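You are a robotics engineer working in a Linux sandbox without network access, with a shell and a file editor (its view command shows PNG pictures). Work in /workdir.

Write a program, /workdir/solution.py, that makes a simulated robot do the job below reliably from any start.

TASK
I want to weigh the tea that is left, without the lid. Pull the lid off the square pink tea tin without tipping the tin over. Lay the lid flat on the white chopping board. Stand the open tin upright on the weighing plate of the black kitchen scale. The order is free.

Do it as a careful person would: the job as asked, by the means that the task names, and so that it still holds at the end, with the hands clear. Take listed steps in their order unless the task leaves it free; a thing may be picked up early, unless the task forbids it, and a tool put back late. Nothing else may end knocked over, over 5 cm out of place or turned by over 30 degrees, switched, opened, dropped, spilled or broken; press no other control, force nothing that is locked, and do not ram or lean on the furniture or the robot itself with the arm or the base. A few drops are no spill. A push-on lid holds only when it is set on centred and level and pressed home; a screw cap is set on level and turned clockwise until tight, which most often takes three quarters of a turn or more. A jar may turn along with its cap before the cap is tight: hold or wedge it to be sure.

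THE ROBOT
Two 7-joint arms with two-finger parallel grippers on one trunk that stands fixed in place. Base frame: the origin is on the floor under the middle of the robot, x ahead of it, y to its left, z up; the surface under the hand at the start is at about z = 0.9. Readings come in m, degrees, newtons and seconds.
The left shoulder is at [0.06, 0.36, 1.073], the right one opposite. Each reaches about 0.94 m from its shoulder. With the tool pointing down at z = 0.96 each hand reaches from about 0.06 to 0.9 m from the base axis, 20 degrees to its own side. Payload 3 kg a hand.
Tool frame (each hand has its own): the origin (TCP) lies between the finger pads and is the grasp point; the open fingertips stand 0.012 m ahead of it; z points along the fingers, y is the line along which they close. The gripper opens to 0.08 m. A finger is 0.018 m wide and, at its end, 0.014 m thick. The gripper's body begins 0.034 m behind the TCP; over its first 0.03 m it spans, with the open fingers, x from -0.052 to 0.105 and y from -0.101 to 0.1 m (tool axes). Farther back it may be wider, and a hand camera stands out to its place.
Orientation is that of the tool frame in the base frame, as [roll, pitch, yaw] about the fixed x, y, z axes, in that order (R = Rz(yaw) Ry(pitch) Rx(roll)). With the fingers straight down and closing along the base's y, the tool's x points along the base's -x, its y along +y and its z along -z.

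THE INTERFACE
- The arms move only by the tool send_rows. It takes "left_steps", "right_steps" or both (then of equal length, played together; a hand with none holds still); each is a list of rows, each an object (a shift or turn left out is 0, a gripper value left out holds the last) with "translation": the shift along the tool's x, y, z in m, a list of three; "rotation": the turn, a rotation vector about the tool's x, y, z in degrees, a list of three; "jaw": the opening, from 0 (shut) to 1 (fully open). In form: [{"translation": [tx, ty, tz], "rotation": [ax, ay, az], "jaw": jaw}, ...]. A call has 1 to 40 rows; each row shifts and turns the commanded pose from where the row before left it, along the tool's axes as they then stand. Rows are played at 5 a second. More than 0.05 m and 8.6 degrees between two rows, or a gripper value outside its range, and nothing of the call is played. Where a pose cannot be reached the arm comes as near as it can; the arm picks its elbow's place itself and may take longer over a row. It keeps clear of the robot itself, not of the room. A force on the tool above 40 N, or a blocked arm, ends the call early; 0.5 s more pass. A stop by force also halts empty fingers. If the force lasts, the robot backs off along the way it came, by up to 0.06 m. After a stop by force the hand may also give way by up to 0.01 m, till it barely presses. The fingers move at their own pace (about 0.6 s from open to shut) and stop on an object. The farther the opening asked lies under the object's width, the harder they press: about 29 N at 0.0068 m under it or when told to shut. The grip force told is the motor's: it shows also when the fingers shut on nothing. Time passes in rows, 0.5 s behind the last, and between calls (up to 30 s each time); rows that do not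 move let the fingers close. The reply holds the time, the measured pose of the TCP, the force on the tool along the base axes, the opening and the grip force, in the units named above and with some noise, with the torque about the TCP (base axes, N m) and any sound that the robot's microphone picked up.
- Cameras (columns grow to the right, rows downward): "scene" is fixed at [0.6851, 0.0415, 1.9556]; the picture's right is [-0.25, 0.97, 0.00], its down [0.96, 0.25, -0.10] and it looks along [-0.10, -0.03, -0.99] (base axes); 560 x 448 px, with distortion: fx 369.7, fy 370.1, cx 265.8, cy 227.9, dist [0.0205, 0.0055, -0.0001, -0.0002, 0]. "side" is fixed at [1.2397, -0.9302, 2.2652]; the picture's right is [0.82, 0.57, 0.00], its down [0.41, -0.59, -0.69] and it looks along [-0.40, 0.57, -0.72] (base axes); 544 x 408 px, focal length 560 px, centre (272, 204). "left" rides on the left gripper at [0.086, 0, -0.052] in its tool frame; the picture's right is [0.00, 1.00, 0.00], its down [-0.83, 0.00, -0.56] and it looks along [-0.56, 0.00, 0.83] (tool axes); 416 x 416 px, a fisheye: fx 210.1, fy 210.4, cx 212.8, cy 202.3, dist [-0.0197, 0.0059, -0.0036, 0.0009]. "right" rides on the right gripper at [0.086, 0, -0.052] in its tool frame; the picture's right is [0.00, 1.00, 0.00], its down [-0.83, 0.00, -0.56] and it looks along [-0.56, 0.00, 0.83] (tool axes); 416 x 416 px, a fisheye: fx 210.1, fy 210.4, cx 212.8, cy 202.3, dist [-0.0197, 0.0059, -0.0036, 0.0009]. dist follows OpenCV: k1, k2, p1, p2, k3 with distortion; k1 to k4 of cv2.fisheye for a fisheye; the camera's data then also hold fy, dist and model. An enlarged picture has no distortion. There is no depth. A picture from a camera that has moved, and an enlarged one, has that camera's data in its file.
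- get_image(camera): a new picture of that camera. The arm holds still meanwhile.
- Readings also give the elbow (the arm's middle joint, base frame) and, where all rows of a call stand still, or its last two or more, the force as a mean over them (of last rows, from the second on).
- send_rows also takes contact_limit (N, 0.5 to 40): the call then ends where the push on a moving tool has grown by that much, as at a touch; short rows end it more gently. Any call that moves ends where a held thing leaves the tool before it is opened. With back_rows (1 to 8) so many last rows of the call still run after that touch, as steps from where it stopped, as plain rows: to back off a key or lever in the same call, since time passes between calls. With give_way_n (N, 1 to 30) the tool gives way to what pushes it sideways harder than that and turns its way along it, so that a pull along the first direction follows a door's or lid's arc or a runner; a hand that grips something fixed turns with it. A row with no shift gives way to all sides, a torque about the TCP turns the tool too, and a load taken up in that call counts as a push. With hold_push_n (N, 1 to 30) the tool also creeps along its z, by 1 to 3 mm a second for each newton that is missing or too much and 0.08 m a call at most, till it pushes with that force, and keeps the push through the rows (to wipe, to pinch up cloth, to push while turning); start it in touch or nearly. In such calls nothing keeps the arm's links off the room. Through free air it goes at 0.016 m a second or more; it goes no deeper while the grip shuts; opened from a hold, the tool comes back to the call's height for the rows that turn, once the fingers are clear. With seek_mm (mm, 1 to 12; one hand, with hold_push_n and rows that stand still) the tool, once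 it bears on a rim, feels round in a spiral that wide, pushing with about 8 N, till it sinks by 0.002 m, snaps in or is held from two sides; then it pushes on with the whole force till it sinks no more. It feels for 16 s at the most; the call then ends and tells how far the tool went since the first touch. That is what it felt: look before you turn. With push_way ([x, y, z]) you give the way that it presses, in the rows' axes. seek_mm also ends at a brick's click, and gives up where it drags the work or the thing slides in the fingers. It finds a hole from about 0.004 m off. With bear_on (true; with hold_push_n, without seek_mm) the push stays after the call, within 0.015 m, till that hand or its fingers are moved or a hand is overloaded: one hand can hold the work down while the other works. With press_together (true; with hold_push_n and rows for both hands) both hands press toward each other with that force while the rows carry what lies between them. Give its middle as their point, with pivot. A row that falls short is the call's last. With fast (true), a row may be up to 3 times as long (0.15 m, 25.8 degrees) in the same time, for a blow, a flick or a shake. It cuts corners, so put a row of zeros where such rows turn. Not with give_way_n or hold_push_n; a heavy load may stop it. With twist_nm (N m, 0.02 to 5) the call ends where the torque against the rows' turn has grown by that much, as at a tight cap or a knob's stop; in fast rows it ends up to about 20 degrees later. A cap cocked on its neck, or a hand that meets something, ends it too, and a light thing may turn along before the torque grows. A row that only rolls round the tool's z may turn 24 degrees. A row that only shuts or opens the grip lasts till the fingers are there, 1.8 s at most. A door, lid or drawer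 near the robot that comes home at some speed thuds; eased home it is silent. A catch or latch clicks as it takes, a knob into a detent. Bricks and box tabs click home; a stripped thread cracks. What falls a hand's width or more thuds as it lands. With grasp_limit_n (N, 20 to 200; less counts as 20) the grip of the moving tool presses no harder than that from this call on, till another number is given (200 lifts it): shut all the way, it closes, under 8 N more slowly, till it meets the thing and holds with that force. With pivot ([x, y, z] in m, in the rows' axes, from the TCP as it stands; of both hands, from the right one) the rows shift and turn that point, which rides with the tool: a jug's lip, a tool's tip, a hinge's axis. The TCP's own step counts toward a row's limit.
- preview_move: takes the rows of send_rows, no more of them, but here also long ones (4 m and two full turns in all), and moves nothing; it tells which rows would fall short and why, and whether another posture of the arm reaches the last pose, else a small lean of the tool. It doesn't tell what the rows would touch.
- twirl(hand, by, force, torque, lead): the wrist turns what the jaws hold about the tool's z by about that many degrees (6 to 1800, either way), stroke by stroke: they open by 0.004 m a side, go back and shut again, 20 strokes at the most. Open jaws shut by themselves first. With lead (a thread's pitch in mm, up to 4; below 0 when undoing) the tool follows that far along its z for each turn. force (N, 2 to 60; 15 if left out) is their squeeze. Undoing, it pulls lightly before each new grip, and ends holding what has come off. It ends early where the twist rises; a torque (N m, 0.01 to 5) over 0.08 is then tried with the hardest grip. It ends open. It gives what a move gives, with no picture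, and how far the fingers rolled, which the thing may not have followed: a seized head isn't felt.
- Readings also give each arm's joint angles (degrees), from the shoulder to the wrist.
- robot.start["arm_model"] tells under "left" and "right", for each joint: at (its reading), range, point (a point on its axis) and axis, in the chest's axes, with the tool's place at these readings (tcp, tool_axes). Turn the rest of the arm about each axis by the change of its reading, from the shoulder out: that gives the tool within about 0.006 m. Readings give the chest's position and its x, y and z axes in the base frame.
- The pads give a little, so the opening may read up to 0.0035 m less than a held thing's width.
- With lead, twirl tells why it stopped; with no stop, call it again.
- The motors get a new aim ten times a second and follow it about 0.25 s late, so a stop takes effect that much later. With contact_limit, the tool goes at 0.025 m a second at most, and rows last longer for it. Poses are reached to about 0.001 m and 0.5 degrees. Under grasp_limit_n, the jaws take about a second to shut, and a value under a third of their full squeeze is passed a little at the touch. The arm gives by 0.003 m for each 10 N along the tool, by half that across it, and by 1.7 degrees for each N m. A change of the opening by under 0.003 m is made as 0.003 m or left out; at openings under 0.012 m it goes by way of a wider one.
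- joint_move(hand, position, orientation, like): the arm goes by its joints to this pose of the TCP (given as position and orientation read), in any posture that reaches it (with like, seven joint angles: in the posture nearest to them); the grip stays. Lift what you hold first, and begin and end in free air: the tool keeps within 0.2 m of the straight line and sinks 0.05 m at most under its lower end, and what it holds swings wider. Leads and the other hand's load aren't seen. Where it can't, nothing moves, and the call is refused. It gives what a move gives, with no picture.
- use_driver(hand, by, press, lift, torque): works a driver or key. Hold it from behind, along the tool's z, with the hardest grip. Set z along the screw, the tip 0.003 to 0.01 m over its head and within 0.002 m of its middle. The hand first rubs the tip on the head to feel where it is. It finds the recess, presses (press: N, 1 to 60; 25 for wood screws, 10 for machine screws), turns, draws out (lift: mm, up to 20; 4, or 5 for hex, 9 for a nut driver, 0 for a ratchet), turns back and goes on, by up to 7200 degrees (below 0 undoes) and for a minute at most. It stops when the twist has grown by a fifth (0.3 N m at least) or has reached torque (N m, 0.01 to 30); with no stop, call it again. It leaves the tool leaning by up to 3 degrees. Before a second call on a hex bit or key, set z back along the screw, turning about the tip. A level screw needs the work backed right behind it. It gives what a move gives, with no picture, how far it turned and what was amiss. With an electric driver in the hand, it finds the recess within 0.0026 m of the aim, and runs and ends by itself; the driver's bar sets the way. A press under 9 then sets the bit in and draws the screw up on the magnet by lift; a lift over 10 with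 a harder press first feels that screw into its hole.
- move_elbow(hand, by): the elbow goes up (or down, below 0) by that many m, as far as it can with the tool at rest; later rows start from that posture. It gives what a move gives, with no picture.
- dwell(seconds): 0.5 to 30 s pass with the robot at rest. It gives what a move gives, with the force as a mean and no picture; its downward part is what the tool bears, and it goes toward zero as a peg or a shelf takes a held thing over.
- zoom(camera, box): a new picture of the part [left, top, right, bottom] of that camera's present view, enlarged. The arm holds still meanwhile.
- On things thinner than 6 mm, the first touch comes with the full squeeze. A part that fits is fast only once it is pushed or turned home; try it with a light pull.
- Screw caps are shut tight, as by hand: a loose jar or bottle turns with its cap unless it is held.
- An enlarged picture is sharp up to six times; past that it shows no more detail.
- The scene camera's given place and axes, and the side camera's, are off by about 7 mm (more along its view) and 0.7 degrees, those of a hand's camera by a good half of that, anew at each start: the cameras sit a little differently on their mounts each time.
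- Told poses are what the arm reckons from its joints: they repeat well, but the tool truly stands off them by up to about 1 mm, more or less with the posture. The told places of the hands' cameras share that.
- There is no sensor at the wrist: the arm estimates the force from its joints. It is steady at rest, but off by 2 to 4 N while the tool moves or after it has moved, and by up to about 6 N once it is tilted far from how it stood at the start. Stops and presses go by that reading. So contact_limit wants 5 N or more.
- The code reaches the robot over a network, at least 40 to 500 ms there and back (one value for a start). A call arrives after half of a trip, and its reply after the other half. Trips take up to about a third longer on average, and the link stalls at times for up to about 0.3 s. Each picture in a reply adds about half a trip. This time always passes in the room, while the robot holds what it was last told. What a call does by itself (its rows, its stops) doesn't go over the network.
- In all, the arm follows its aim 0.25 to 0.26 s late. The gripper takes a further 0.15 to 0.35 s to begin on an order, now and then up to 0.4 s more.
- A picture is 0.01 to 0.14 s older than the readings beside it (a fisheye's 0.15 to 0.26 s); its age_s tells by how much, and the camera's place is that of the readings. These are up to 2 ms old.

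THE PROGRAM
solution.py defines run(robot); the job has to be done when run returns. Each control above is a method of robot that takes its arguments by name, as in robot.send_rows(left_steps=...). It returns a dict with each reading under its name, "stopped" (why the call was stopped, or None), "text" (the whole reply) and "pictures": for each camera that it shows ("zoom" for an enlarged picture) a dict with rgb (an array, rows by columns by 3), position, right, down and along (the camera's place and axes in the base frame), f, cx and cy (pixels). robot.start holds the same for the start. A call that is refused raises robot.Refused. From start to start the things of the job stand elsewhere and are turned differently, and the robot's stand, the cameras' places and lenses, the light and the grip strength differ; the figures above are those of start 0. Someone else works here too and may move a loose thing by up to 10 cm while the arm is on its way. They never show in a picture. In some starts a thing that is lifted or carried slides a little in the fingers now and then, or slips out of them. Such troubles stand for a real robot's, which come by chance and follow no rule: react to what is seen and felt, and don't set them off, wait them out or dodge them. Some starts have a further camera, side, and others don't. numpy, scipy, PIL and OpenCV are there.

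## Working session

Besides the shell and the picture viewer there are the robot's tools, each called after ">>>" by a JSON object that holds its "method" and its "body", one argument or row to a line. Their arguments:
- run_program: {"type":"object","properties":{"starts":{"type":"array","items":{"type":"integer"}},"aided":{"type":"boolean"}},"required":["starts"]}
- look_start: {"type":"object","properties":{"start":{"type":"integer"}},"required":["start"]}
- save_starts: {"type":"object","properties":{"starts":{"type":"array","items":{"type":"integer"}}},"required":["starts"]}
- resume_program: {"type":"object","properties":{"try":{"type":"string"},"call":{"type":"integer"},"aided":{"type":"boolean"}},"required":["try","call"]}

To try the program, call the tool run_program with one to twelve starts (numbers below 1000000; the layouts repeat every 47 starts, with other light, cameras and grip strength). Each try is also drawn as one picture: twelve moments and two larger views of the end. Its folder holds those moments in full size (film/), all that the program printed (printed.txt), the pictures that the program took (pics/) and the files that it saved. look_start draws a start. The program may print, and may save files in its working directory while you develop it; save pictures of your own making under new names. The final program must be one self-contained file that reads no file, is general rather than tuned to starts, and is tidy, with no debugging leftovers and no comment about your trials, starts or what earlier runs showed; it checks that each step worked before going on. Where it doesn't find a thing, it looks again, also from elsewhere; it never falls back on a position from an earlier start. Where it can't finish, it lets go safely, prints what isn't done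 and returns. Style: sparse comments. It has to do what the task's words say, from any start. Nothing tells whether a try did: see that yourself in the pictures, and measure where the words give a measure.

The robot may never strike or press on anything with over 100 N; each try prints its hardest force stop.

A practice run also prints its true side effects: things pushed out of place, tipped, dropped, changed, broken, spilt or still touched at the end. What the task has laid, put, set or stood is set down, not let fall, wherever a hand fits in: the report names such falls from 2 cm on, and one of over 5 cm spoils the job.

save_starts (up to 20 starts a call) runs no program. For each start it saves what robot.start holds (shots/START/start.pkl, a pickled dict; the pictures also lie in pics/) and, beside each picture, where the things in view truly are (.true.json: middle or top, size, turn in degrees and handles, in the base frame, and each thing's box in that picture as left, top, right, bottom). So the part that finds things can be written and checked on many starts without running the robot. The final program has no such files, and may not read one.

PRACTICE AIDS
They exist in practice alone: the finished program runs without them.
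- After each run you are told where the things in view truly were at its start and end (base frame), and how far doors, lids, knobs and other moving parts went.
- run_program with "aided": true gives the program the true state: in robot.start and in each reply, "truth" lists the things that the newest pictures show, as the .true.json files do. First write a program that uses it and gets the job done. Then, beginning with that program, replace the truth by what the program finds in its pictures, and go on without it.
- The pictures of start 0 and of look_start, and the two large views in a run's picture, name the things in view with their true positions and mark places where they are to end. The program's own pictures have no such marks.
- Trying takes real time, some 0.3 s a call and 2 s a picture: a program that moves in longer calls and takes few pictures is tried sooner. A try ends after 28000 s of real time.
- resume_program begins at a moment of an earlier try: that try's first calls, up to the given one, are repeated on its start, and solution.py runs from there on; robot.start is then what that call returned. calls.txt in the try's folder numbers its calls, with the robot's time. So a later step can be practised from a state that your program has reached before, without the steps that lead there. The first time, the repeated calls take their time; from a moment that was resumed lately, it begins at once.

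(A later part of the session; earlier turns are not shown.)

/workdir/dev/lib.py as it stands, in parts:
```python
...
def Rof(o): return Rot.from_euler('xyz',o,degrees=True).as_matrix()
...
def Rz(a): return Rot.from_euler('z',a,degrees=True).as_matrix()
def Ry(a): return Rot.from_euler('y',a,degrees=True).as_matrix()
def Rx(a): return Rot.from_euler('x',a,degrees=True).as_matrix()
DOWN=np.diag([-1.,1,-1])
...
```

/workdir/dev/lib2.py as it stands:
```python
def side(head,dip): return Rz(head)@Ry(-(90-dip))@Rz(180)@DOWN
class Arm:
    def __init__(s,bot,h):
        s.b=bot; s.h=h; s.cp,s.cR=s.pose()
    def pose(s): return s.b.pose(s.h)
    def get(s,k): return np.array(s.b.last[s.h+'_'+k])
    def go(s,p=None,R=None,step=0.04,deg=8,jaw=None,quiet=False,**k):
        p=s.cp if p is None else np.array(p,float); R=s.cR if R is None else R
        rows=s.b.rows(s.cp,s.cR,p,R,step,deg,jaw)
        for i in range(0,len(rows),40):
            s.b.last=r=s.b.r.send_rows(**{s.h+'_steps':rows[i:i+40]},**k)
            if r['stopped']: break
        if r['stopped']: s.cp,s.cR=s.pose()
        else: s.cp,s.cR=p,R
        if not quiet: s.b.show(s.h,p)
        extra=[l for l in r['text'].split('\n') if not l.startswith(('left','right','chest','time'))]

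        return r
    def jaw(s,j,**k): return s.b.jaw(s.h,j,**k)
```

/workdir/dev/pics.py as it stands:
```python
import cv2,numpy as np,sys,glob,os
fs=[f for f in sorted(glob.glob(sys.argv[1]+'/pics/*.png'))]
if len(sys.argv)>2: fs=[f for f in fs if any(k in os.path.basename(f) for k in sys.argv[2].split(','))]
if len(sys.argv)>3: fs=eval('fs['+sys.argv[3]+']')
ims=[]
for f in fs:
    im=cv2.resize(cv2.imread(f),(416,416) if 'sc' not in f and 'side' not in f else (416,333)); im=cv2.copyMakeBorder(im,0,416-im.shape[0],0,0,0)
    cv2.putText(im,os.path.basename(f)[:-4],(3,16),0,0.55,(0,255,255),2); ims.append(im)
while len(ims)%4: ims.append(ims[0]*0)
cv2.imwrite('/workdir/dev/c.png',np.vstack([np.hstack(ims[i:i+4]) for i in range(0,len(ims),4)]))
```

```bash
cd /workdir; for d in runs/008*; do echo $d; sed -n '/pull/,$p' $d/log.txt; done
```

```text
runs/008_start2
32.3 pull r [0.48, -0.223, 1.026] w 0.077 25.1 Fz -2.7 rel [-13, 0, 18] -89.0 0  
34.0 pull r [0.481, -0.222, 1.032] w 0.077 25.3 Fz 0.4 rel [-13, -1, 19] -89.0 0  ['heard: pop']
34.8 pull r [0.481, -0.222, 1.034] w 0.077 24.7 Fz 0.3 rel [-13, 1, 19] -89.0 0  
38.6 pull r [0.481, -0.222, 1.044] w 0.077 25.1 Fz 1.8 rel [-13, -1, 19] -89.0 0  
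40.2 pull r [0.481, -0.222, 1.048] w 0.077 25.2 Fz 1.7 rel [-13, 1, 18] -89.0 0  
41.8 away r [0.481, -0.241, 1.05] w 0.077 25.2 Fz 2.4 rel [-12, 0, 19] -89.0 0  
50.3 lidcarry r [0.48, -0.362, 0.96] w 0.077 24.8 Fz 0.5 rel [-13, 0, 19] -89.0 0  
52.6 lidcarry r [0.48, -0.423, 0.96] w 0.0691 0.0 Fz -0.6 rel [-19, 0, 50] -90.0 0  
53.9 grip r [0.48, -0.422, 0.98] w 0.08 0.0 Fz -0.3 rel [-17, 0, 71] -90.0 0  
54.8 grip r [0.479, -0.417, 0.942] w 0.08 0.1 Fz 2.0 rel [-12, -1, 33] -90.0 0  
57.0 grip r [0.48, -0.417, 0.927] w 0.08 0.0 Fz -0.1 rel [-12, 0, 18] -90.0 0 touch 
61.0 lidcarry r [0.479, -0.397, 0.957] w 0.077 24.8 Fz 1.9 rel [-12, 0, 19] -90.0 0  
89.8 tincarry l [0.479, -0.198, 1.012] w 0.0736 24.9 Fz -5.8 rel [-16, 0, 11] -89.0 0  
95.5 tincarry l [0.48, -0.058, 1.013] w 0.0744 0.0 Fz -0.6 rel [-48, 1, 31] -85.0 21  
96.0 tincarry l [0.48, -0.058, 1.014] w 0.0406 0.0 Fz -0.7 rel [-48, 7, 35] -73.0 23 stopped in row 1 (left hand): the held thing left the tool; the comman 
96.9 tincarry l [0.48, -0.038, 1.014] w 0.0 18.8 Fz 1.3 rel [-51, 20, 62] -73.0 12  
98.2 tincarry l [0.48, -0.038, 1.046] w 0.0 19.3 Fz -3.1 rel [-83, 20, 62] -73.0 12  
99.3 tincarry l [0.48, -0.058, 1.047] w 0.0 19.1 Fz -1.0 rel [-84, 20, 42] -73.0 12  
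100.6 tincarry l [0.48, -0.058, 1.08] w 0.0 18.8 Fz -2.2 rel [-117, 20, 42] -73.0 12  
101.5 tincarry l [0.48, -0.078, 1.08] w 0.0 18.8 Fz 0.8 rel [-117, 20, 22] -73.0 12  
102.9 tincarry l [0.48, -0.078, 1.112] w 0.0 19.0 Fz -3.7 rel [-149, 20, 22] -73.0 12  
103.8 tincarry l [0.479, -0.098, 1.112] w 0.0 19.4 Fz -1.0 rel [-149, 19, 2] -73.0 12  
105.2 tincarry l [0.48, -0.098, 1.145] w 0.0 18.6 Fz -1.2 rel [-182, 20, 2] -73.0 12  
106.1 tincarry l [0.479, -0.118, 1.145] w 0.0 18.7 Fz -0.2 rel [-182, 19, -18] -73.0 12  
107.4 tincarry l [0.48, -0.118, 1.178] w 0.0 18.7 Fz -2.6 rel [-215, 20, -18] -73.0 12  
108.3 tincarry l [0.48, -0.138, 1.178] w 0.0 19.4 Fz -1.3 rel [-216, 20, -38] -73.0 12  
109.7 tincarry l [0.48, -0.138, 1.211] w 0.0 19.8 Fz -3.6 rel [-248, 20, -38] -73.0 12  
110.6 tincarry l [0.479, -0.158, 1.211] w 0.0 19.2 Fz 0.3 rel [-248, 20, -58] -73.0 12  
112.0 tincarry l [0.48, -0.158, 1.244] w 0.0 19.0 Fz -1.8 rel [-281, 20, -58] -73.0 12  
112.9 tincarry l [0.48, -0.177, 1.244] w 0.0 19.1 Fz -0.5 rel [-281, 20, -77] -73.0 12  
114.3 tincarry l [0.48, -0.178, 1.277] w 0.0 18.4 Fz -0.9 rel [-314, 20, -78] -73.0 12  
115.3 tincarry l [0.479, -0.198, 1.276] w 0.0 19.3 Fz 0.8 rel [-313, 20, -98] -73.0 12  
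116.7 tincarry l [0.479, -0.198, 1.31] w 0.0 19.8 Fz -3.7 rel [-347, 20, -98] -73.0 12  
117.5 tincarry l [0.48, -0.179, 1.309] w 0.0 19.2 Fz -0.2 rel [-346, 20, -79] -73.0 12  
118.9 tincarry l [0.48, -0.178, 1.342] w 0.0 19.2 Fz -0.8 rel [-379, 20, -78] -73.0 12  
119.8 tincarry l [0.48, -0.158, 1.342] w 0.0 18.9 Fz 0.2 rel [-379, 20, -58] -73.0 12  
121.2 tincarry l [0.48, -0.158, 1.375] w 0.0 18.9 Fz -1.2 rel [-412, 20, -58] -73.0 12  
122.0 tincarry l [0.479, -0.138, 1.375] w 0.0 19.3 Fz 1.0 rel [-412, 19, -38] -73.0 12  
123.4 tincarry l [0.479, -0.138, 1.407] w 0.0 19.2 Fz -0.8 rel [-444, 19, -38] -73.0 12  
124.3 tincarry l [0.479, -0.118, 1.408] w 0.0 19.0 Fz 0.4 rel [-444, 19, -18] -73.0 12  
125.7 tincarry l [0.48, -0.118, 1.44] w 0.0 19.0 Fz -1.4 rel [-477, 20, -17] -73.0 12  
126.6 tincarry l [0.48, -0.098, 1.44] w 0.0 19.1 Fz 0.3 rel [-477, 20, 2] -73.0 12  
128.0 tincarry l [0.479, -0.098, 1.473] w 0.0 19.0 Fz -1.9 rel [-510, 19, 3] -73.0 12  
128.9 tincarry l [0.48, -0.078, 1.472] w 0.0 18.5 Fz -1.6 rel [-509, 20, 22] -73.0 12  
130.2 tincarry l [0.48, -0.078, 1.506] w 0.0 19.4 Fz -1.5 rel [-543, 20, 23] -73.0 12  
131.1 tincarry l [0.48, -0.059, 1.505] w 0.0 19.0 Fz 0.8 rel [-542, 20, 41] -73.0 12  
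132.5 tincarry l [0.48, -0.058, 1.538] w 0.0 18.9 Fz -0.6 rel [-575, 20, 43] -73.0 12  
133.5 tincarry l [0.48, -0.038, 1.539] w 0.0 18.8 Fz -0.5 rel [-576, 20, 62] -73.0 12  
134.9 tincarry l [0.48, -0.038, 1.571] w 0.0 19.4 Fz 0.3 rel [-608, 20, 64] -73.0 12  
136.0 tincarry l [0.48, -0.057, 1.572] w 0.0 19.2 Fz -0.7 rel [-609, 20, 43] -73.0 12  
137.5 tincarry l [0.48, -0.058, 1.604] w 0.0 19.0 Fz -0.5 rel [-641, 20, 42] -73.0 12  
138.5 tincarry l [0.479, -0.078, 1.604] w 0.0 18.9 Fz -0.5 rel [-641, 19, 22] -73.0 12  
139.9 tincarry l [0.48, -0.078, 1.637] w 0.0 19.7 Fz -0.1 rel [-674, 20, 23] -73.0 12  
140.9 tincarry l [0.479, -0.098, 1.637] w 0.0 19.0 Fz -0.5 rel [-674, 19, 2] -73.0 12  
142.1 tincarry l [0.48, -0.098, 1.656] w 0.0 19.2 Fz -2.0 rel [-693, 20, 3] -73.0 12  
151.5 tincarry l [0.48, -0.078, 1.656] w 0.0 19.1 Fz -0.3 rel [-694, 20, 22] -73.0 12  
152.2 tincarry l [0.48, -0.078, 1.662] w 0.0 18.9 Fz -1.8 rel [-698, 20, 22] -73.0 12  
153.3 tincarry l [0.48, -0.057, 1.661] w 0.0 19.2 Fz -0.1 rel [-698, 20, 43] -73.0 12  
154.4 tincarry l [0.48, -0.057, 1.669] w 0.0 19.1 Fz -2.2 rel [-706, 20, 43] -73.0 12  
155.3 tincarry l [0.48, -0.038, 1.668] w 0.0 18.7 Fz -0.3 rel [-705, 21, 62] -73.0 12  
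156.2 tincarry l [0.48, -0.036, 1.676] w 0.0 18.9 Fz -0.7 rel [-714, 26, 59] -73.0 12  
157.3 tincarry l [0.48, -0.016, 1.677] w 0.0 19.0 Fz 0.1 rel [-714, 26, 79] -73.0 12  
158.3 tincarry l [0.479, -0.017, 1.684] w 0.0 18.8 Fz -0.9 rel [-721, 25, 79] -73.0 12  
159.3 tincarry l [0.479, 0.003, 1.683] w 0.0 19.0 Fz 0.3 rel [-721, 25, 98] -73.0 12  
162.4 tincarry l [0.479, 0.006, 1.701] w 0.0 18.8 Fz -1.6 rel [-737, 52, 98] -73.0 12  
163.5 tincarry l [0.479, 0.026, 1.701] w 0.0 18.8 Fz 0.3 rel [-738, 51, 116] -73.0 12  
164.2 tincarry l [0.479, 0.026, 1.704] w 0.0 19.3 Fz -2.2 rel [-741, 52, 117] -73.0 12  
165.1 tincarry l [0.479, 0.045, 1.704] w 0.0 19.3 Fz -0.8 rel [-741, 51, 137] -73.0 12  
166.1 tincarry l [0.478, 0.046, 1.71] w 0.0 18.7 Fz -0.8 rel [-748, 56, 133] -73.0 12  
167.3 tincarry l [0.479, 0.066, 1.71] w 0.0 18.9 Fz -1.6 rel [-748, 57, 152] -73.0 12  
168.2 tincarry l [0.477, 0.066, 1.716] w 0.0 18.8 Fz -0.6 rel [-754, 62, 149] -73.0 12  
169.3 tincarry l [0.477, 0.046, 1.715] w 0.0 19.2 Fz 0.0 rel [-753, 61, 128] -73.0 12  
171.3 tincarry l [0.478, 0.03, 1.716] w 0.0 18.8 Fz -1.0 rel [-754, 73, 102] -73.0 12  
172.1 tincarry l [0.477, 0.026, 1.715] w 0.0 19.1 Fz -1.6 rel [-753, 73, 100] -73.0 12  
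173.2 tincarry l [0.477, 0.007, 1.715] w 0.0 19.2 Fz -1.1 rel [-752, 72, 80] -73.0 12  
175.0 tincarry l [0.477, -0.013, 1.714] w 0.0 18.4 Fz -1.1 rel [-750, 78, 57] -73.0 12  
176.8 tincarry l [0.476, -0.033, 1.712] w 0.0 18.8 Fz -1.9 rel [-747, 81, 33] -73.0 12  
178.6 tincarry l [0.475, -0.044, 1.712] w 0.0 18.4 Fz -0.1 rel [-746, 81, 22] -73.0 12  
179.4 tincarry l [0.475, -0.043, 1.713] w 0.0 19.1 Fz -0.1 rel [-747, 86, 18] -73.0 12  
180.4 tincarry l [0.474, -0.053, 1.712] w 0.0 19.5 Fz 0.1 rel [-746, 85, 8] -73.0 12  
181.2 tincarry l [0.474, -0.052, 1.714] w 0.0 19.4 Fz -1.5 rel [-747, 91, 4] -73.0 12  
182.2 tincarry l [0.473, -0.062, 1.713] w 0.0 18.9 Fz 0.7 rel [-746, 89, -6] -73.0 12  
183.0 tincarry l [0.472, -0.061, 1.715] w 0.0 18.6 Fz -0.9 rel [-747, 94, -9] -73.0 12  
184.0 tincarry l [0.472, -0.041, 1.715] w 0.0 19.4 Fz -1.8 rel [-748, 94, 10] -73.0 12  
185.0 tincarry l [0.471, -0.04, 1.723] w 0.0 19.0 Fz -0.1 rel [-756, 93, 12] -73.0 12  
186.0 tincarry l [0.47, -0.021, 1.721] w 0.0 19.4 Fz -2.7 rel [-756, 94, 24] -73.0 12  
187.0 tincarry l [0.47, -0.019, 1.729] w 0.0 18.5 Fz -0.4 rel [-764, 94, 27] -73.0 12  
187.9 tincarry l [0.47, -0.001, 1.727] w 0.0 19.3 Fz 2.3 rel [-764, 93, 46] -73.0 12  
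188.8 tincarry l [0.468, 0.001, 1.735] w 0.0 18.9 Fz -2.5 rel [-771, 98, 43] -73.0 12  
189.9 tincarry l [0.468, 0.021, 1.733] w 0.0 18.6 Fz -1.0 rel [-771, 97, 62] -73.0 12  
190.9 tincarry l [0.467, 0.023, 1.74] w 0.0 19.1 Fz -0.2 rel [-778, 98, 63] -73.0 12  
191.9 tincarry l [0.467, 0.042, 1.739] w 0.0 18.6 Fz -1.3 rel [-778, 97, 82] -73.0 12  
192.9 tincarry l [0.466, 0.044, 1.746] w 0.0 19.1 Fz 0.1 rel [-785, 102, 79] -73.0 12  
193.9 tincarry l [0.466, 0.062, 1.744] w 0.0 19.0 Fz -0.7 rel [-785, 102, 98] -73.0 12  
194.9 tincarry l [0.464, 0.063, 1.75] w 0.0 19.0 Fz -1.2 rel [-791, 106, 95] -73.0 12  
195.8 tincarry l [0.463, 0.08, 1.749] w 0.0 19.4 Fz 0.4 rel [-791, 105, 113] -73.0 12  
196.8 tincarry l [0.464, 0.084, 1.754] w 0.0 19.5 Fz -1.8 rel [-797, 110, 113] -73.0 12  
197.8 tincarry l [0.463, 0.104, 1.752] w 0.0 19.2 Fz 1.7 rel [-797, 110, 131] -73.0 12  
198.9 tincarry l [0.462, 0.106, 1.759] w 0.0 18.8 Fz -1.6 rel [-803, 117, 129] -73.0 12  
200.0 tincarry l [0.462, 0.085, 1.759] w 0.0 19.0 Fz 0.5 rel [-802, 114, 110] -73.0 12  
202.0 tincarry l [0.461, 0.066, 1.76] w 0.0 18.8 Fz -2.1 rel [-802, 116, 79] -73.0 12  
203.8 tincarry l [0.46, 0.046, 1.76] w 0.0 19.0 Fz 0.2 rel [-800, 120, 55] -73.0 12  
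205.6 tincarry l [0.46, 0.026, 1.76] w 0.0 19.1 Fz 0.6 rel [-796, 124, 34] -73.0 12  
runs/008_start3
35.0 pull r [0.542, -0.223, 1.026] w 0.077 22.1 Fz -3.2 rel [-12, 0, 18] -90.0 0  
36.9 pull r [0.542, -0.223, 1.032] w 0.077 22.5 Fz -0.2 rel [-12, 0, 19] -90.0 0  ['heard: pop']
46.5 away r [0.542, -0.243, 1.049] w 0.077 22.3 Fz 1.6 rel [-12, 0, 18] -90.0 0  
56.9 lidcarry r [0.542, -0.363, 0.959] w 0.077 21.7 Fz 0.1 rel [-12, 0, 18] -90.0 0  
84.4 lidcarry r [0.541, -0.383, 0.958] w 0.0768 22.4 Fz 0.6 rel [-12, 0, 21] -90.0 5  
95.6 tincarry l [0.542, -0.2, 1.012] w 0.0734 21.6 Fz -5.8 rel [-15, 1, 11] -90.0 0  
```

```bash
cd /workdir; for d in runs/008*; do grep -c 'other arm' $d/log.txt; done; python3 - <<'E'
import pickle,cv2,numpy as np
rows=[]
for s in (19,12,6,14):
    d=pickle.load(open(f'shots/{s}/start.pkl','rb'))
    rows.append(np.hstack([cv2.resize(d['pictures'][c]['rgb'][:,:,::-1],(int(360*d['pictures'][c]['rgb'].shape[1]/d['pictures'][c]['rgb'].shape[0]),360)) for c in ('scene','side','left','right')]))
w=min(r.shape[1] for r in rows)
cv2.imwrite('dev/c.png',np.vstack([r[:,:w] for r in rows]))
for s in range(20):
    d=pickle.load(open(f'shots/{s}/start.pkl','rb'))
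    print(s,[(c,d['pictures'][c]['rgb'].shape[:2],round(d['pictures'][c]['f']),d['pictures'][c].get('model')) for c in ('scene','side','left','right')]) if s<6 else None
E
```

```text
0
0
0 [('scene', (448, 560), 370, 'radial'), ('side', (408, 544), 560, None), ('left', (416, 416), 210, 'fisheye'), ('right', (416, 416), 210, 'fisheye')]
1 [('scene', (448, 560), 391, 'radial'), ('side', (408, 544), 408, None), ('left', (416, 416), 210, 'fisheye'), ('right', (416, 416), 210, 'fisheye')]
2 [('scene', (448, 560), 550, 'radial'), ('side', (408, 544), 560, None), ('left', (416, 416), 210, 'fisheye'), ('right', (416, 416), 210, 'fisheye')]
3 [('scene', (448, 560), 381, 'radial'), ('side', (408, 544), 450, None), ('left', (416, 416), 210, 'fisheye'), ('right', (416, 416), 210, 'fisheye')]
4 [('scene', (448, 560), 493, 'radial'), ('side', (408, 544), 498, None), ('left', (416, 416), 210, 'fisheye'), ('right', (416, 416), 210, 'fisheye')]
5 [('scene', (448, 560), 488, 'radial'), ('side', (408, 544), 404, None), ('left', (416, 416), 210, 'fisheye'), ('right', (416, 416), 210, 'fisheye')]
```

View /workdir/dev/c.png

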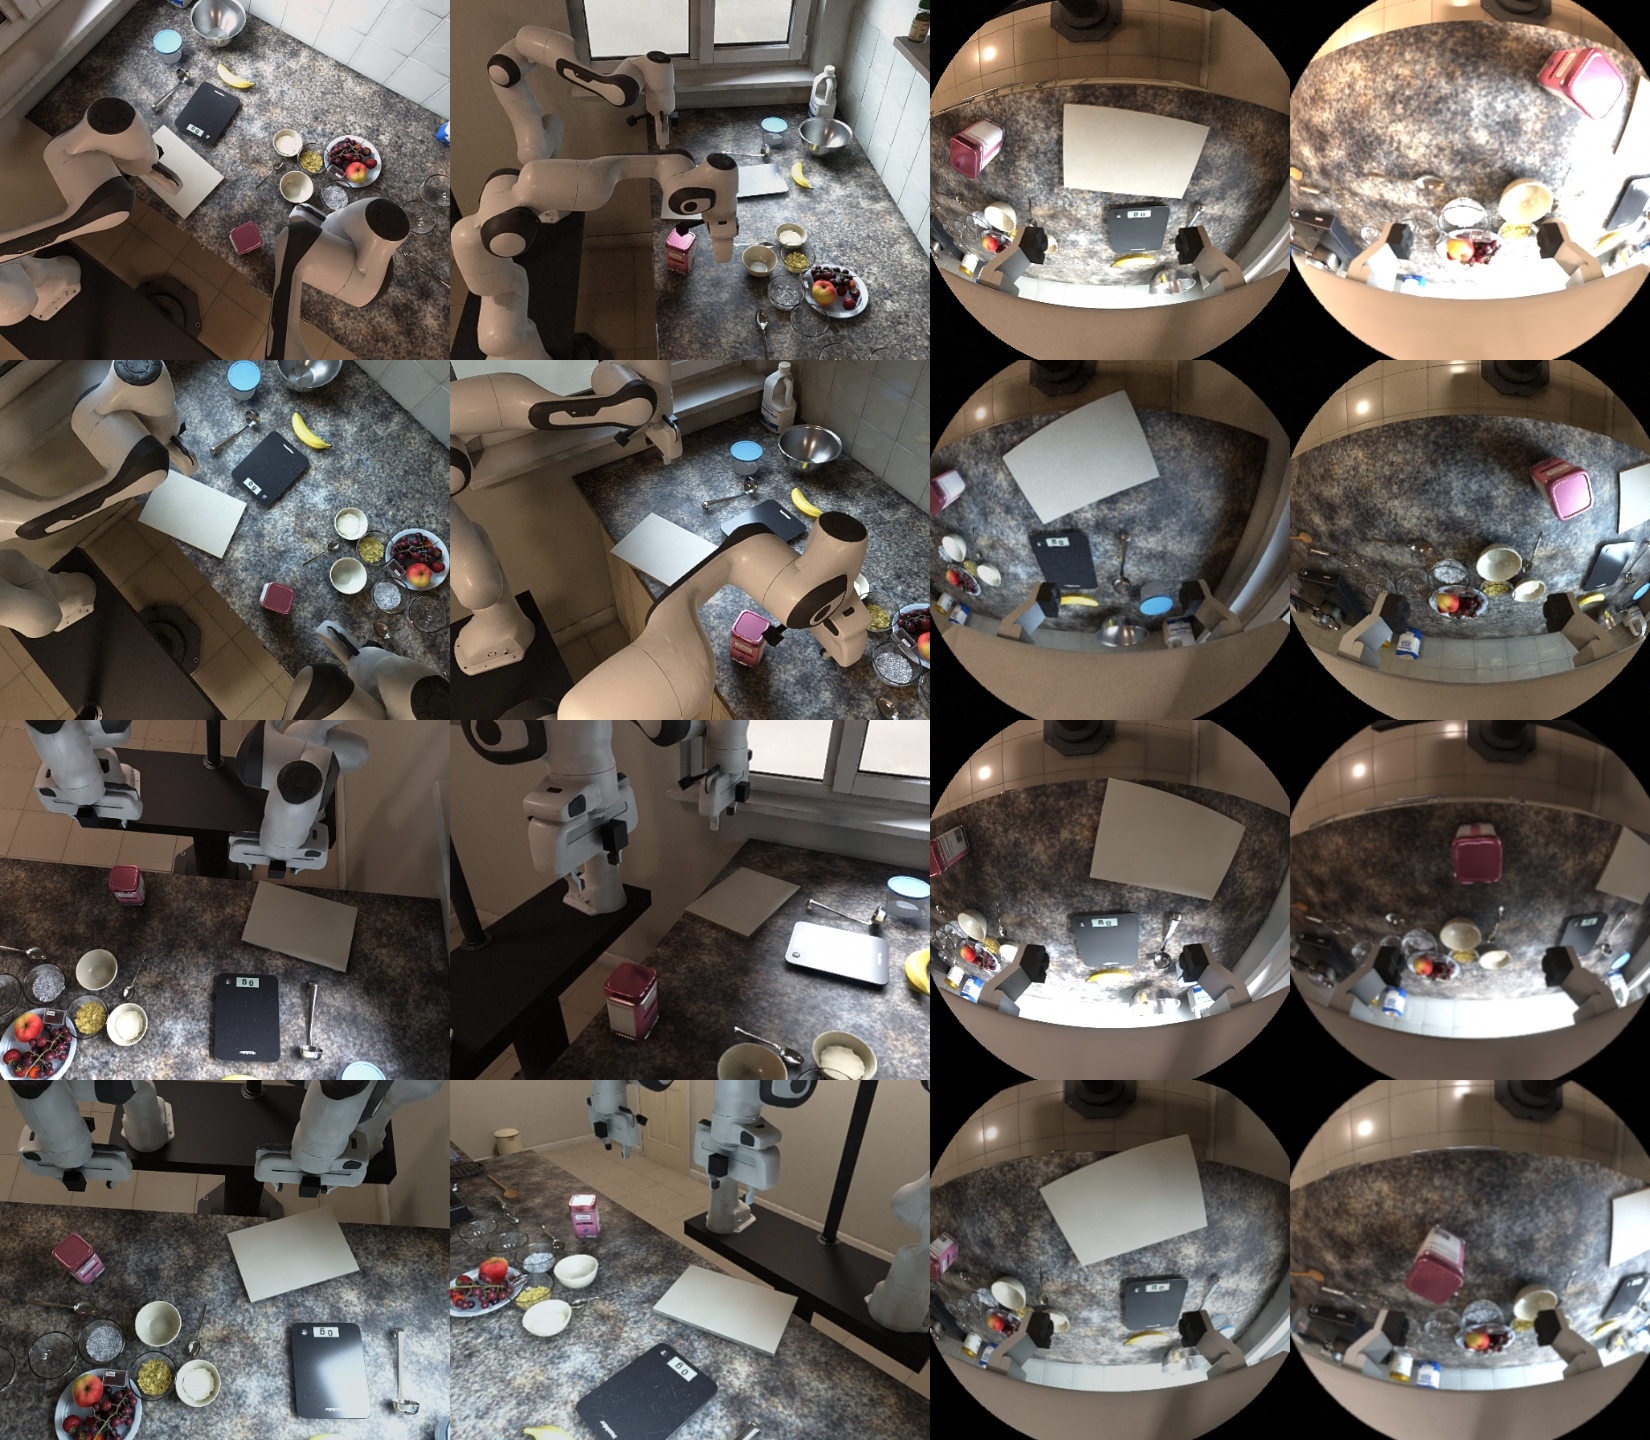

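```bash
cd /workdir; cat > dev/collect.py <<'E'
class Stop(Exception): pass
def run(robot):
    log=open('log.txt','w'); data=[]
    try: main(robot,log,data)
    except Stop as e: print('STOP',e)
    finally: pickle.dump(data,open('data.pkl','wb'))
def main(robot,log,data):
    st={'r':robot.start}; known={}; prev={}; tag=['start']
    def upd(r):
        st['r']=r
        for x in r['truth']: known[x['name']+('_top' if 'top' in x else '')]=x
        for k in ('chopping board','kitchen scale pan_top','tea tin','lid'):
            if k not in known: continue
            v=np.array(known[k].get('centre',known[k].get('top')))
            held=(k=='tea tin' and min(r['left_grip_width'],r['right_grip_width'])<0.079) or (k=='lid' and r['right_grip_width']<0.079)
            if k in prev and not held and np.abs(v-prev[k]).max()>0.012:
                print('MOVED',tag[0],r['time_s'],k,prev[k],v,known[k]['yaw'],'L',r['left_position'],'R',r['right_position'])
            prev[k]=v
        return r
    def pose(h): return np.array(st['r'][h+'_position']),Rof(st['r'][h+'_orientation'])
    def snap(name,*cams):
        for c in cams:
            r=upd(robot.get_image(camera=c))
            data.append(dict(tag=name,cam=c,pic=r['pictures'][c],known=dict(known),t=r['time_s'],left=pose('left'),right=pose('right')))
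    def move(tg,speed=0.2,turn=40,jaw=None,**k):
        n=1
        for h,(p,R) in tg.items():
            p0,R0=pose(h); n=max(n,np.linalg.norm(np.array(p)-p0)/(speed*0.2),np.degrees(Rot.from_matrix(R0.T@R).magnitude())/(turn*0.2))
        n=int(np.ceil(n)); w=np.ones(n) if 'contact_limit' in k else np.r_[0.5,np.ones(n-1),0.5]
        w=w/w.sum(); steps={}
        for h,(p,R) in tg.items():
            p0,Q=pose(h); rv=Rot.from_matrix(Q.T@R).as_rotvec(degrees=True); rows=[]
            for s in w:
                rows.append({'translation':(Q.T@(np.array(p)-p0)*s).tolist(),'rotation':(rv*s).tolist()})
                if jaw is not None: rows[-1]['jaw']=jaw
                Q=Q@Rot.from_rotvec(rv*s,degrees=True).as_matrix()
            steps[h+'_steps']=rows+([] if 'contact_limit' in k else [{}])
        r=upd(robot.send_rows(**steps,**k))
        for h,(p,R) in tg.items():
            P,Q=pose(h); n='lid' if h=='right' else 'tea tin'
            print(f"{r['time_s']:.1f}",tag[0],h[0],np.round(P,4).tolist(),'err',np.round(Q.T@(P-p)*1000,1).tolist(),round(np.degrees(Rot.from_matrix(Q.T@R).magnitude()),1),'w',r[h+'_grip_width'],'rel',np.round(Q.T@(known[n]['centre']-P)*1000).astype(int).tolist(),known[n]['tilt'],(r['stopped'] or '')[:100],[x for x in r['text'].split('\n') if not x.startswith(('left','right','chest','time','stopped'))] or '',file=log,flush=True)
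        return r
    def go(h,p,R=None,**k): return move({h:(p,pose(h)[1] if R is None else R)},**k)
    def by(h,d,**k): return go(h,pose(h)[0]+d,**k)
    def jaw(h,w): return upd(robot.send_rows(**{h+'_steps':[{'jaw':w/0.08}]}))[h+'_grip_width']
    upd(robot.start)
    for c,p in robot.start['pictures'].items(): data.append(dict(tag='start',cam=c,pic=p,known=dict(known),t=0,left=pose('left'),right=pose('right')))
    def lidpose():
        c=np.array(known['lid']['centre'])+[0,0,0.009]; return c,Rz((known['lid']['yaw']+45)%90-45+90)@DOWN
    c,R=lidpose()
    tag[0]='survey'
    move({'right':([0.52,-0.3,1.2],Rz(45)@Ry(-15)@DOWN),'left':([0.7,0.25,1.17],Rz(-20)@Ry(-20)@DOWN)}); snap('s1','left','right')
    move({'right':(c-0.07*R[:,0]+[0,0,0.13],R),'left':([0.55,0.3,1.2],Rz(-70)@Rx(-25)@DOWN)}); snap('s2','left','right','scene')
    def grip(dx,top=True):
        for i,dy in enumerate((0,0.0013,-0.0013,0,0.0008,-0.0008)):
            c,R=lidpose(); p=c+dx*R[:,0]+dy*R[:,1]
            go('right',p+[0,0,0.025],R,jaw=1); go('right',p+[0,0,0.021],R)
            if i==0: snap('hover','right')
            if np.linalg.norm(lidpose()[0]-c)>0.003: continue
            by('right',[0,0,-0.016],speed=0.01,contact_limit=6)
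            if abs(jaw('right',0.068)-0.077)<0.001: return
            jaw('right',0.08); by('right',[0,0,0.012])
        raise Stop('no grip')
    tag[0]='grip'; grip(0); snap('gripped','right')
    W=np.array([known['chopping board_top']['top'][0],min(-0.2,known['chopping board_top']['top'][1]-0.27),0]); z=pose('right')[0][2]
    tag[0]='toW'
    by('right',[0,0,0.007],speed=0.03); r=go('right',W+[0,0,z+0.007],Rz(90)@DOWN,speed=0.1,turn=25)
    if r['right_grip_width']<0.07: raise Stop('lost closed tin')
    by('right',[0,0,-0.012],speed=0.01,contact_limit=5); jaw('right',0.08); by('right',[0,0,0.02]); snap('hover','right')
    tag[0]='side'
    c,R=lidpose(); head=np.degrees(np.arctan2(R[1,0],R[0,0])); S=side(head,0); W=c*[1,1,0]+[0,0,0.971]
    go('left',W-0.2*S[:,2]+[0,0,0.13],side(head,25)); snap('s3','left')
    go('left',W-0.09*S[:,2],S); snap('pre','left')
    if np.linalg.norm(lidpose()[0]-c)>0.003: raise Stop('moved')
    go('left',W-0.009*S[:,2],S,speed=0.025,contact_limit=7)
    if jaw('left',0)<0.07: raise Stop('no tin')
    tag[0]='pull'; grip(0.012)
    by('right',[0,0,0.028],speed=0.015); snap('pulled','left','right')
    by('right',[0,-0.12,0],speed=0.15); by('right',[0,0,-0.115],speed=0.2); r=by('right',[0,0,-0.02],speed=0.01,contact_limit=5)
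    if r['right_grip_width']<0.07: raise Stop('lost lid')
    tag[0]='tin'; snap('held','left','scene')
    by('left',[0,0,0.022],speed=0.05); z=pose('left')[0][2]
    def carry(p,head):
        S=side(head,0); r=go('left',np.array(p)-0.009*S[:,2],S,speed=0.1,turn=25)
        if r['left_grip_width']<0.07 or known['tea tin']['centre'][2]<pose('left')[0][2]-0.0245: snap('slipped','left'); jaw('left',0.08); by('left',-0.07*S[:,2]); snap('free','left'); raise Stop('tin slipped')
        snap('held','left')
    pan=np.array(known['kitchen scale pan_top']['top'])
    carry([W[0]+0.02,-0.05,z],-78); carry([W[0]+0.06,pan[1]-0.06,z],-62); snap('near','scene')
    pan=np.array(known['kitchen scale pan_top']['top'])
    carry([pan[0]-0.19,pan[1]+0.005,z+0.006],-50); snap('near','scene')
    pan=np.array(known['kitchen scale pan_top']['top'])
    carry([pan[0],pan[1],z+0.006],-40); snap('near','scene')
    by('left',[0,0,-0.02],speed=0.01,contact_limit=5); jaw('left',0.08); P,S=pose('left')
    by('left',-0.08*S[:,2],speed=0.06); snap('free','left')
    go('left',P-0.13*S[:,2]+[0,0,0.08],side(-40,20)); snap('free2','left')
    go('left',[0.55,0.45,1.2],side(-40,30)); snap('clear','scene')
    tag[0]='lid'
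    T=np.array(known['chopping board_top']['top'])+[-0.01,-0.06,0]
    by('right',[0,0,0.022],speed=0.05); z=pose('right')[0][2]
    r=go('right',[T[0],T[1]-0.22,z],speed=0.12); snap('lidheld','right')
    T=np.array(known['chopping board_top']['top'])+[-0.01,-0.06,0]
    r=go('right',[T[0],T[1],z],speed=0.12)
    if r['right_grip_width']>0.07: by('right',[0,0,-0.02],speed=0.01,contact_limit=5)
    jaw('right',0.08); by('right',[0,0,0.02]); snap('hoverlow','right'); by('right',[0,0.03,0.12]); snap('toplow','right','scene')
    go('right',[0.5,-0.3,1.15])
    tag[0]='tilt'; rng=np.random.default_rng(int(abs(robot.start['left_position'][0])*1e4))
    go('left',P-0.13*S[:,2]+[0,0,0.08],side(-40,20)); go('left',P-0.08*S[:,2],S); go('left',P,S,speed=0.025,contact_limit=7)
    if jaw('left',0)<0.07: raise Stop('no tin 2')
    by('left',[0,0,0.008]); d=[[0,-0.098,0],[0.105,0,0],[0.0,0.092,0]][rng.integers(2)] if pan[0]<0.83 else [0,-0.098,0]
    go('left',pose('left')[0]+d-[0.02*(pan[0]>0.9),0,0],side(rng.uniform(-50,-30),0),speed=0.08); by('left',[0,0,-0.016],speed=0.01,contact_limit=5); jaw('left',0.08); snap('tiltopen','left'); P,S=pose('left')
    by('left',-0.07*S[:,2],speed=0.06); snap('free','left')
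    go('left',P-0.11*S[:,2]+[0,0,0.07],S@Ry(-20)); snap('free2','left')
E
cat dev/lib.py dev/lib2.py dev/collect.py > solution.py
```

```text
(no output)
```

>>> {"method": "run_program", "body": {
  "starts": [5,6],
  "aided": true
}}

```text
start 5: the program crashed; ended at 2 s after 2 calls; force stops 0; side effects: none; picture: runs/009_start5/film.png
truly, at the start (base frame, m): tea tin middle [0.591, -0.179, 0.956], turned -144.0 degrees; lid middle [0.591, -0.179, 1.007], turned -144.0 degrees; chopping board top [0.515, 0.067, 0.912], turned 86.0 degrees; kitchen scale pan top [0.808, 0.251, 0.918], turned -86.0 degrees; chopping board middle [0.515, 0.067, 0.906], turned 86.0 degrees; kitchen scale tare button middle [0.708, 0.189, 0.919], slid to -0.0 (shut 0.0, open 0.002); spoon middle [0.682, -0.415, 0.909], turned 85.0 degrees; deep china bowl middle [0.718, -0.162, 0.926], turned -90.0 degrees; kitchen scale middle [0.79, 0.25, 0.909], turned -86.0 degrees; glass sugar bowl middle [0.77, -0.288, 0.926], turned -90.0 degrees
truly, at the end (base frame, m): tea tin middle [0.591, -0.179, 0.956], turned -144.0 degrees; lid middle [0.591, -0.179, 1.007], turned -144.0 degrees; chopping board top [0.515, 0.067, 0.912], turned 86.0 degrees; kitchen scale pan top [0.808, 0.251, 0.918], turned -86.0 degrees; kitchen scale tare button middle [0.708, 0.189, 0.919], slid to -0.0 (shut 0.0, open 0.002); kitchen scale middle [0.79, 0.25, 0.909], turned -86.0 degrees; ladle middle [0.78, 0.415, 0.93], turned -2.0 degrees; spoon middle [0.682, -0.415, 0.909], turned 85.0 degrees; banana middle [0.962, 0.25, 0.919], turned -90.0 degrees; deep china bowl middle [0.718, -0.162, 0.926], turned -90.0 degrees; chopping board middle [0.515, 0.067, 0.906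], turned 86.0 degrees; glass sugar bowl middle [0.77, -0.288, 0.926], turned -90.0 degrees; food tub lid middle [0.92, 0.525, 0.97], turned -90.0 degrees; fluted glass bowl middle [0.809, -0.393, 0.928], turned -90.0 degrees; teaspoon middle [0.718, -0.065, 0.907], turned -10.0 degrees; cream china bowl middle [0.845, -0.056, 0.919], turned -90.0 degrees
truly, parts that move: kitchen scale tare button slides from 0 (shut) to 2 (open) mm: -0 at the start, -0 to -0 on the way, -0 at the end
Traceback (most recent call last):
  File "solution.py", line 72, in run
    try: main(robot,log,data)
         ~~~~^^^^^^^^^^^^^^^^
  File "solution.py", line 120, in main
    move({'right':([0.52,-0.3,1.2],Rz(45)@Ry(-15)@DOWN),'left':([0.7,0.25,1.17],Rz(-20)@Ry(-20)@DOWN)}); snap('s1','left','right')
                                                                                                         ~~~~^^^^^^^^^^^^^^^^^^^^^
  File "solution.py", line 91, in snap
    r=upd(robot.get_image(camera=c))
  File "solution.py", line 83, in upd
    held=(k=='tea tin' and min(r['left_grip_width'],r['right_grip_width'])<0.079) or (k=='lid' and r['right_grip_width']<0.079)
                               ~^^^^^^^^^^^^^^^^^^^
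KeyError: 'left_grip_width'

start 6: the program crashed; ended at 2 s after 2 calls; force stops 0; side effects: none; picture: runs/009_start6/film.png
truly, at the start (base frame, m): tea tin middle [0.522, -0.172, 0.956], turned 94.0 degrees; lid middle [0.522, -0.172, 1.007], turned 94.0 degrees; chopping board top [0.568, 0.334, 0.912], turned -102.0 degrees; kitchen scale pan top [0.858, 0.201, 0.918], turned -86.0 degrees; chopping board middle [0.568, 0.334, 0.906], turned -102.0 degrees; kitchen scale tare button middle [0.758, 0.139, 0.919], slid to -0.0 (shut 0.0, open 0.002); kitchen scale middle [0.84, 0.2, 0.909], turned -86.0 degrees; deep china bowl middle [0.768, -0.212, 0.926], turned -90.0 degrees; ladle middle [0.83, 0.365, 0.93], turned -2.0 degrees
truly, at the end (base frame, m): tea tin middle [0.522, -0.172, 0.956], turned 94.0 degrees; lid middle [0.522, -0.172, 1.007], turned 94.0 degrees; chopping board top [0.568, 0.334, 0.912], turned -102.0 degrees; kitchen scale pan top [0.858, 0.201, 0.918], turned -86.0 degrees; kitchen scale tare button middle [0.758, 0.139, 0.919], slid to -0.0 (shut 0.0, open 0.002); kitchen scale middle [0.84, 0.2, 0.909], turned -86.0 degrees; chopping board middle [0.568, 0.334, 0.906], turned -102.0 degrees; ladle middle [0.83, 0.365, 0.93], turned -2.0 degrees; deep china bowl middle [0.768, -0.212, 0.926], turned -90.0 degrees; spoon middle [0.732, -0.465, 0.909], turned 85.0 degrees; banana middle [1.012, 0.2, 0.919], turned -90.0 degrees; food tub lid middle [0.97, 0.475, 0.97], turned -90.0 degrees; glass sugar bowl middle [0.82, -0.338, 0.926], turned -90.0 degrees; food tub middle [0.97, 0.475, 0.935], turned -90.0 degrees; teaspoon middle [0.768, -0.115, 0.907], turned -10.0 degrees
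truly, parts that move: kitchen scale tare button slides from 0 (shut) to 2 (open) mm: -0 at the start, -0 to -0 on the way, -0 at the end
Traceback (most recent call last):
  File "solution.py", line 72, in run
    try: main(robot,log,data)
         ~~~~^^^^^^^^^^^^^^^^
  File "solution.py", line 120, in main
    move({'right':([0.52,-0.3,1.2],Rz(45)@Ry(-15)@DOWN),'left':([0.7,0.25,1.17],Rz(-20)@Ry(-20)@DOWN)}); snap('s1','left','right')
                                                                                                         ~~~~^^^^^^^^^^^^^^^^^^^^^
  File "solution.py", line 91, in snap
    r=upd(robot.get_image(camera=c))
  File "solution.py", line 83, in upd
    held=(k=='tea tin' and min(r['left_grip_width'],r['right_grip_width'])<0.079) or (k=='lid' and r['right_grip_width']<0.079)
                               ~^^^^^^^^^^^^^^^^^^^
KeyError: 'left_grip_width'
```

```bash
cd /workdir; cut -c1-170 runs/009_start5/log.txt; python3 dev/pics.py runs/009_start5 left,right 2:22
```

```text
2.2 survey r [0.5199, -0.3001, 1.2] err [0.1, 0.0, -0.0] 0.2 w 0.08 rel [-81, 36, 222] 0  
2.2 survey l [0.7, 0.2503, 1.1707] err [-0.1, 0.3, -0.7] 0.2 w 0.08 rel [32, -440, 218] 0  
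```

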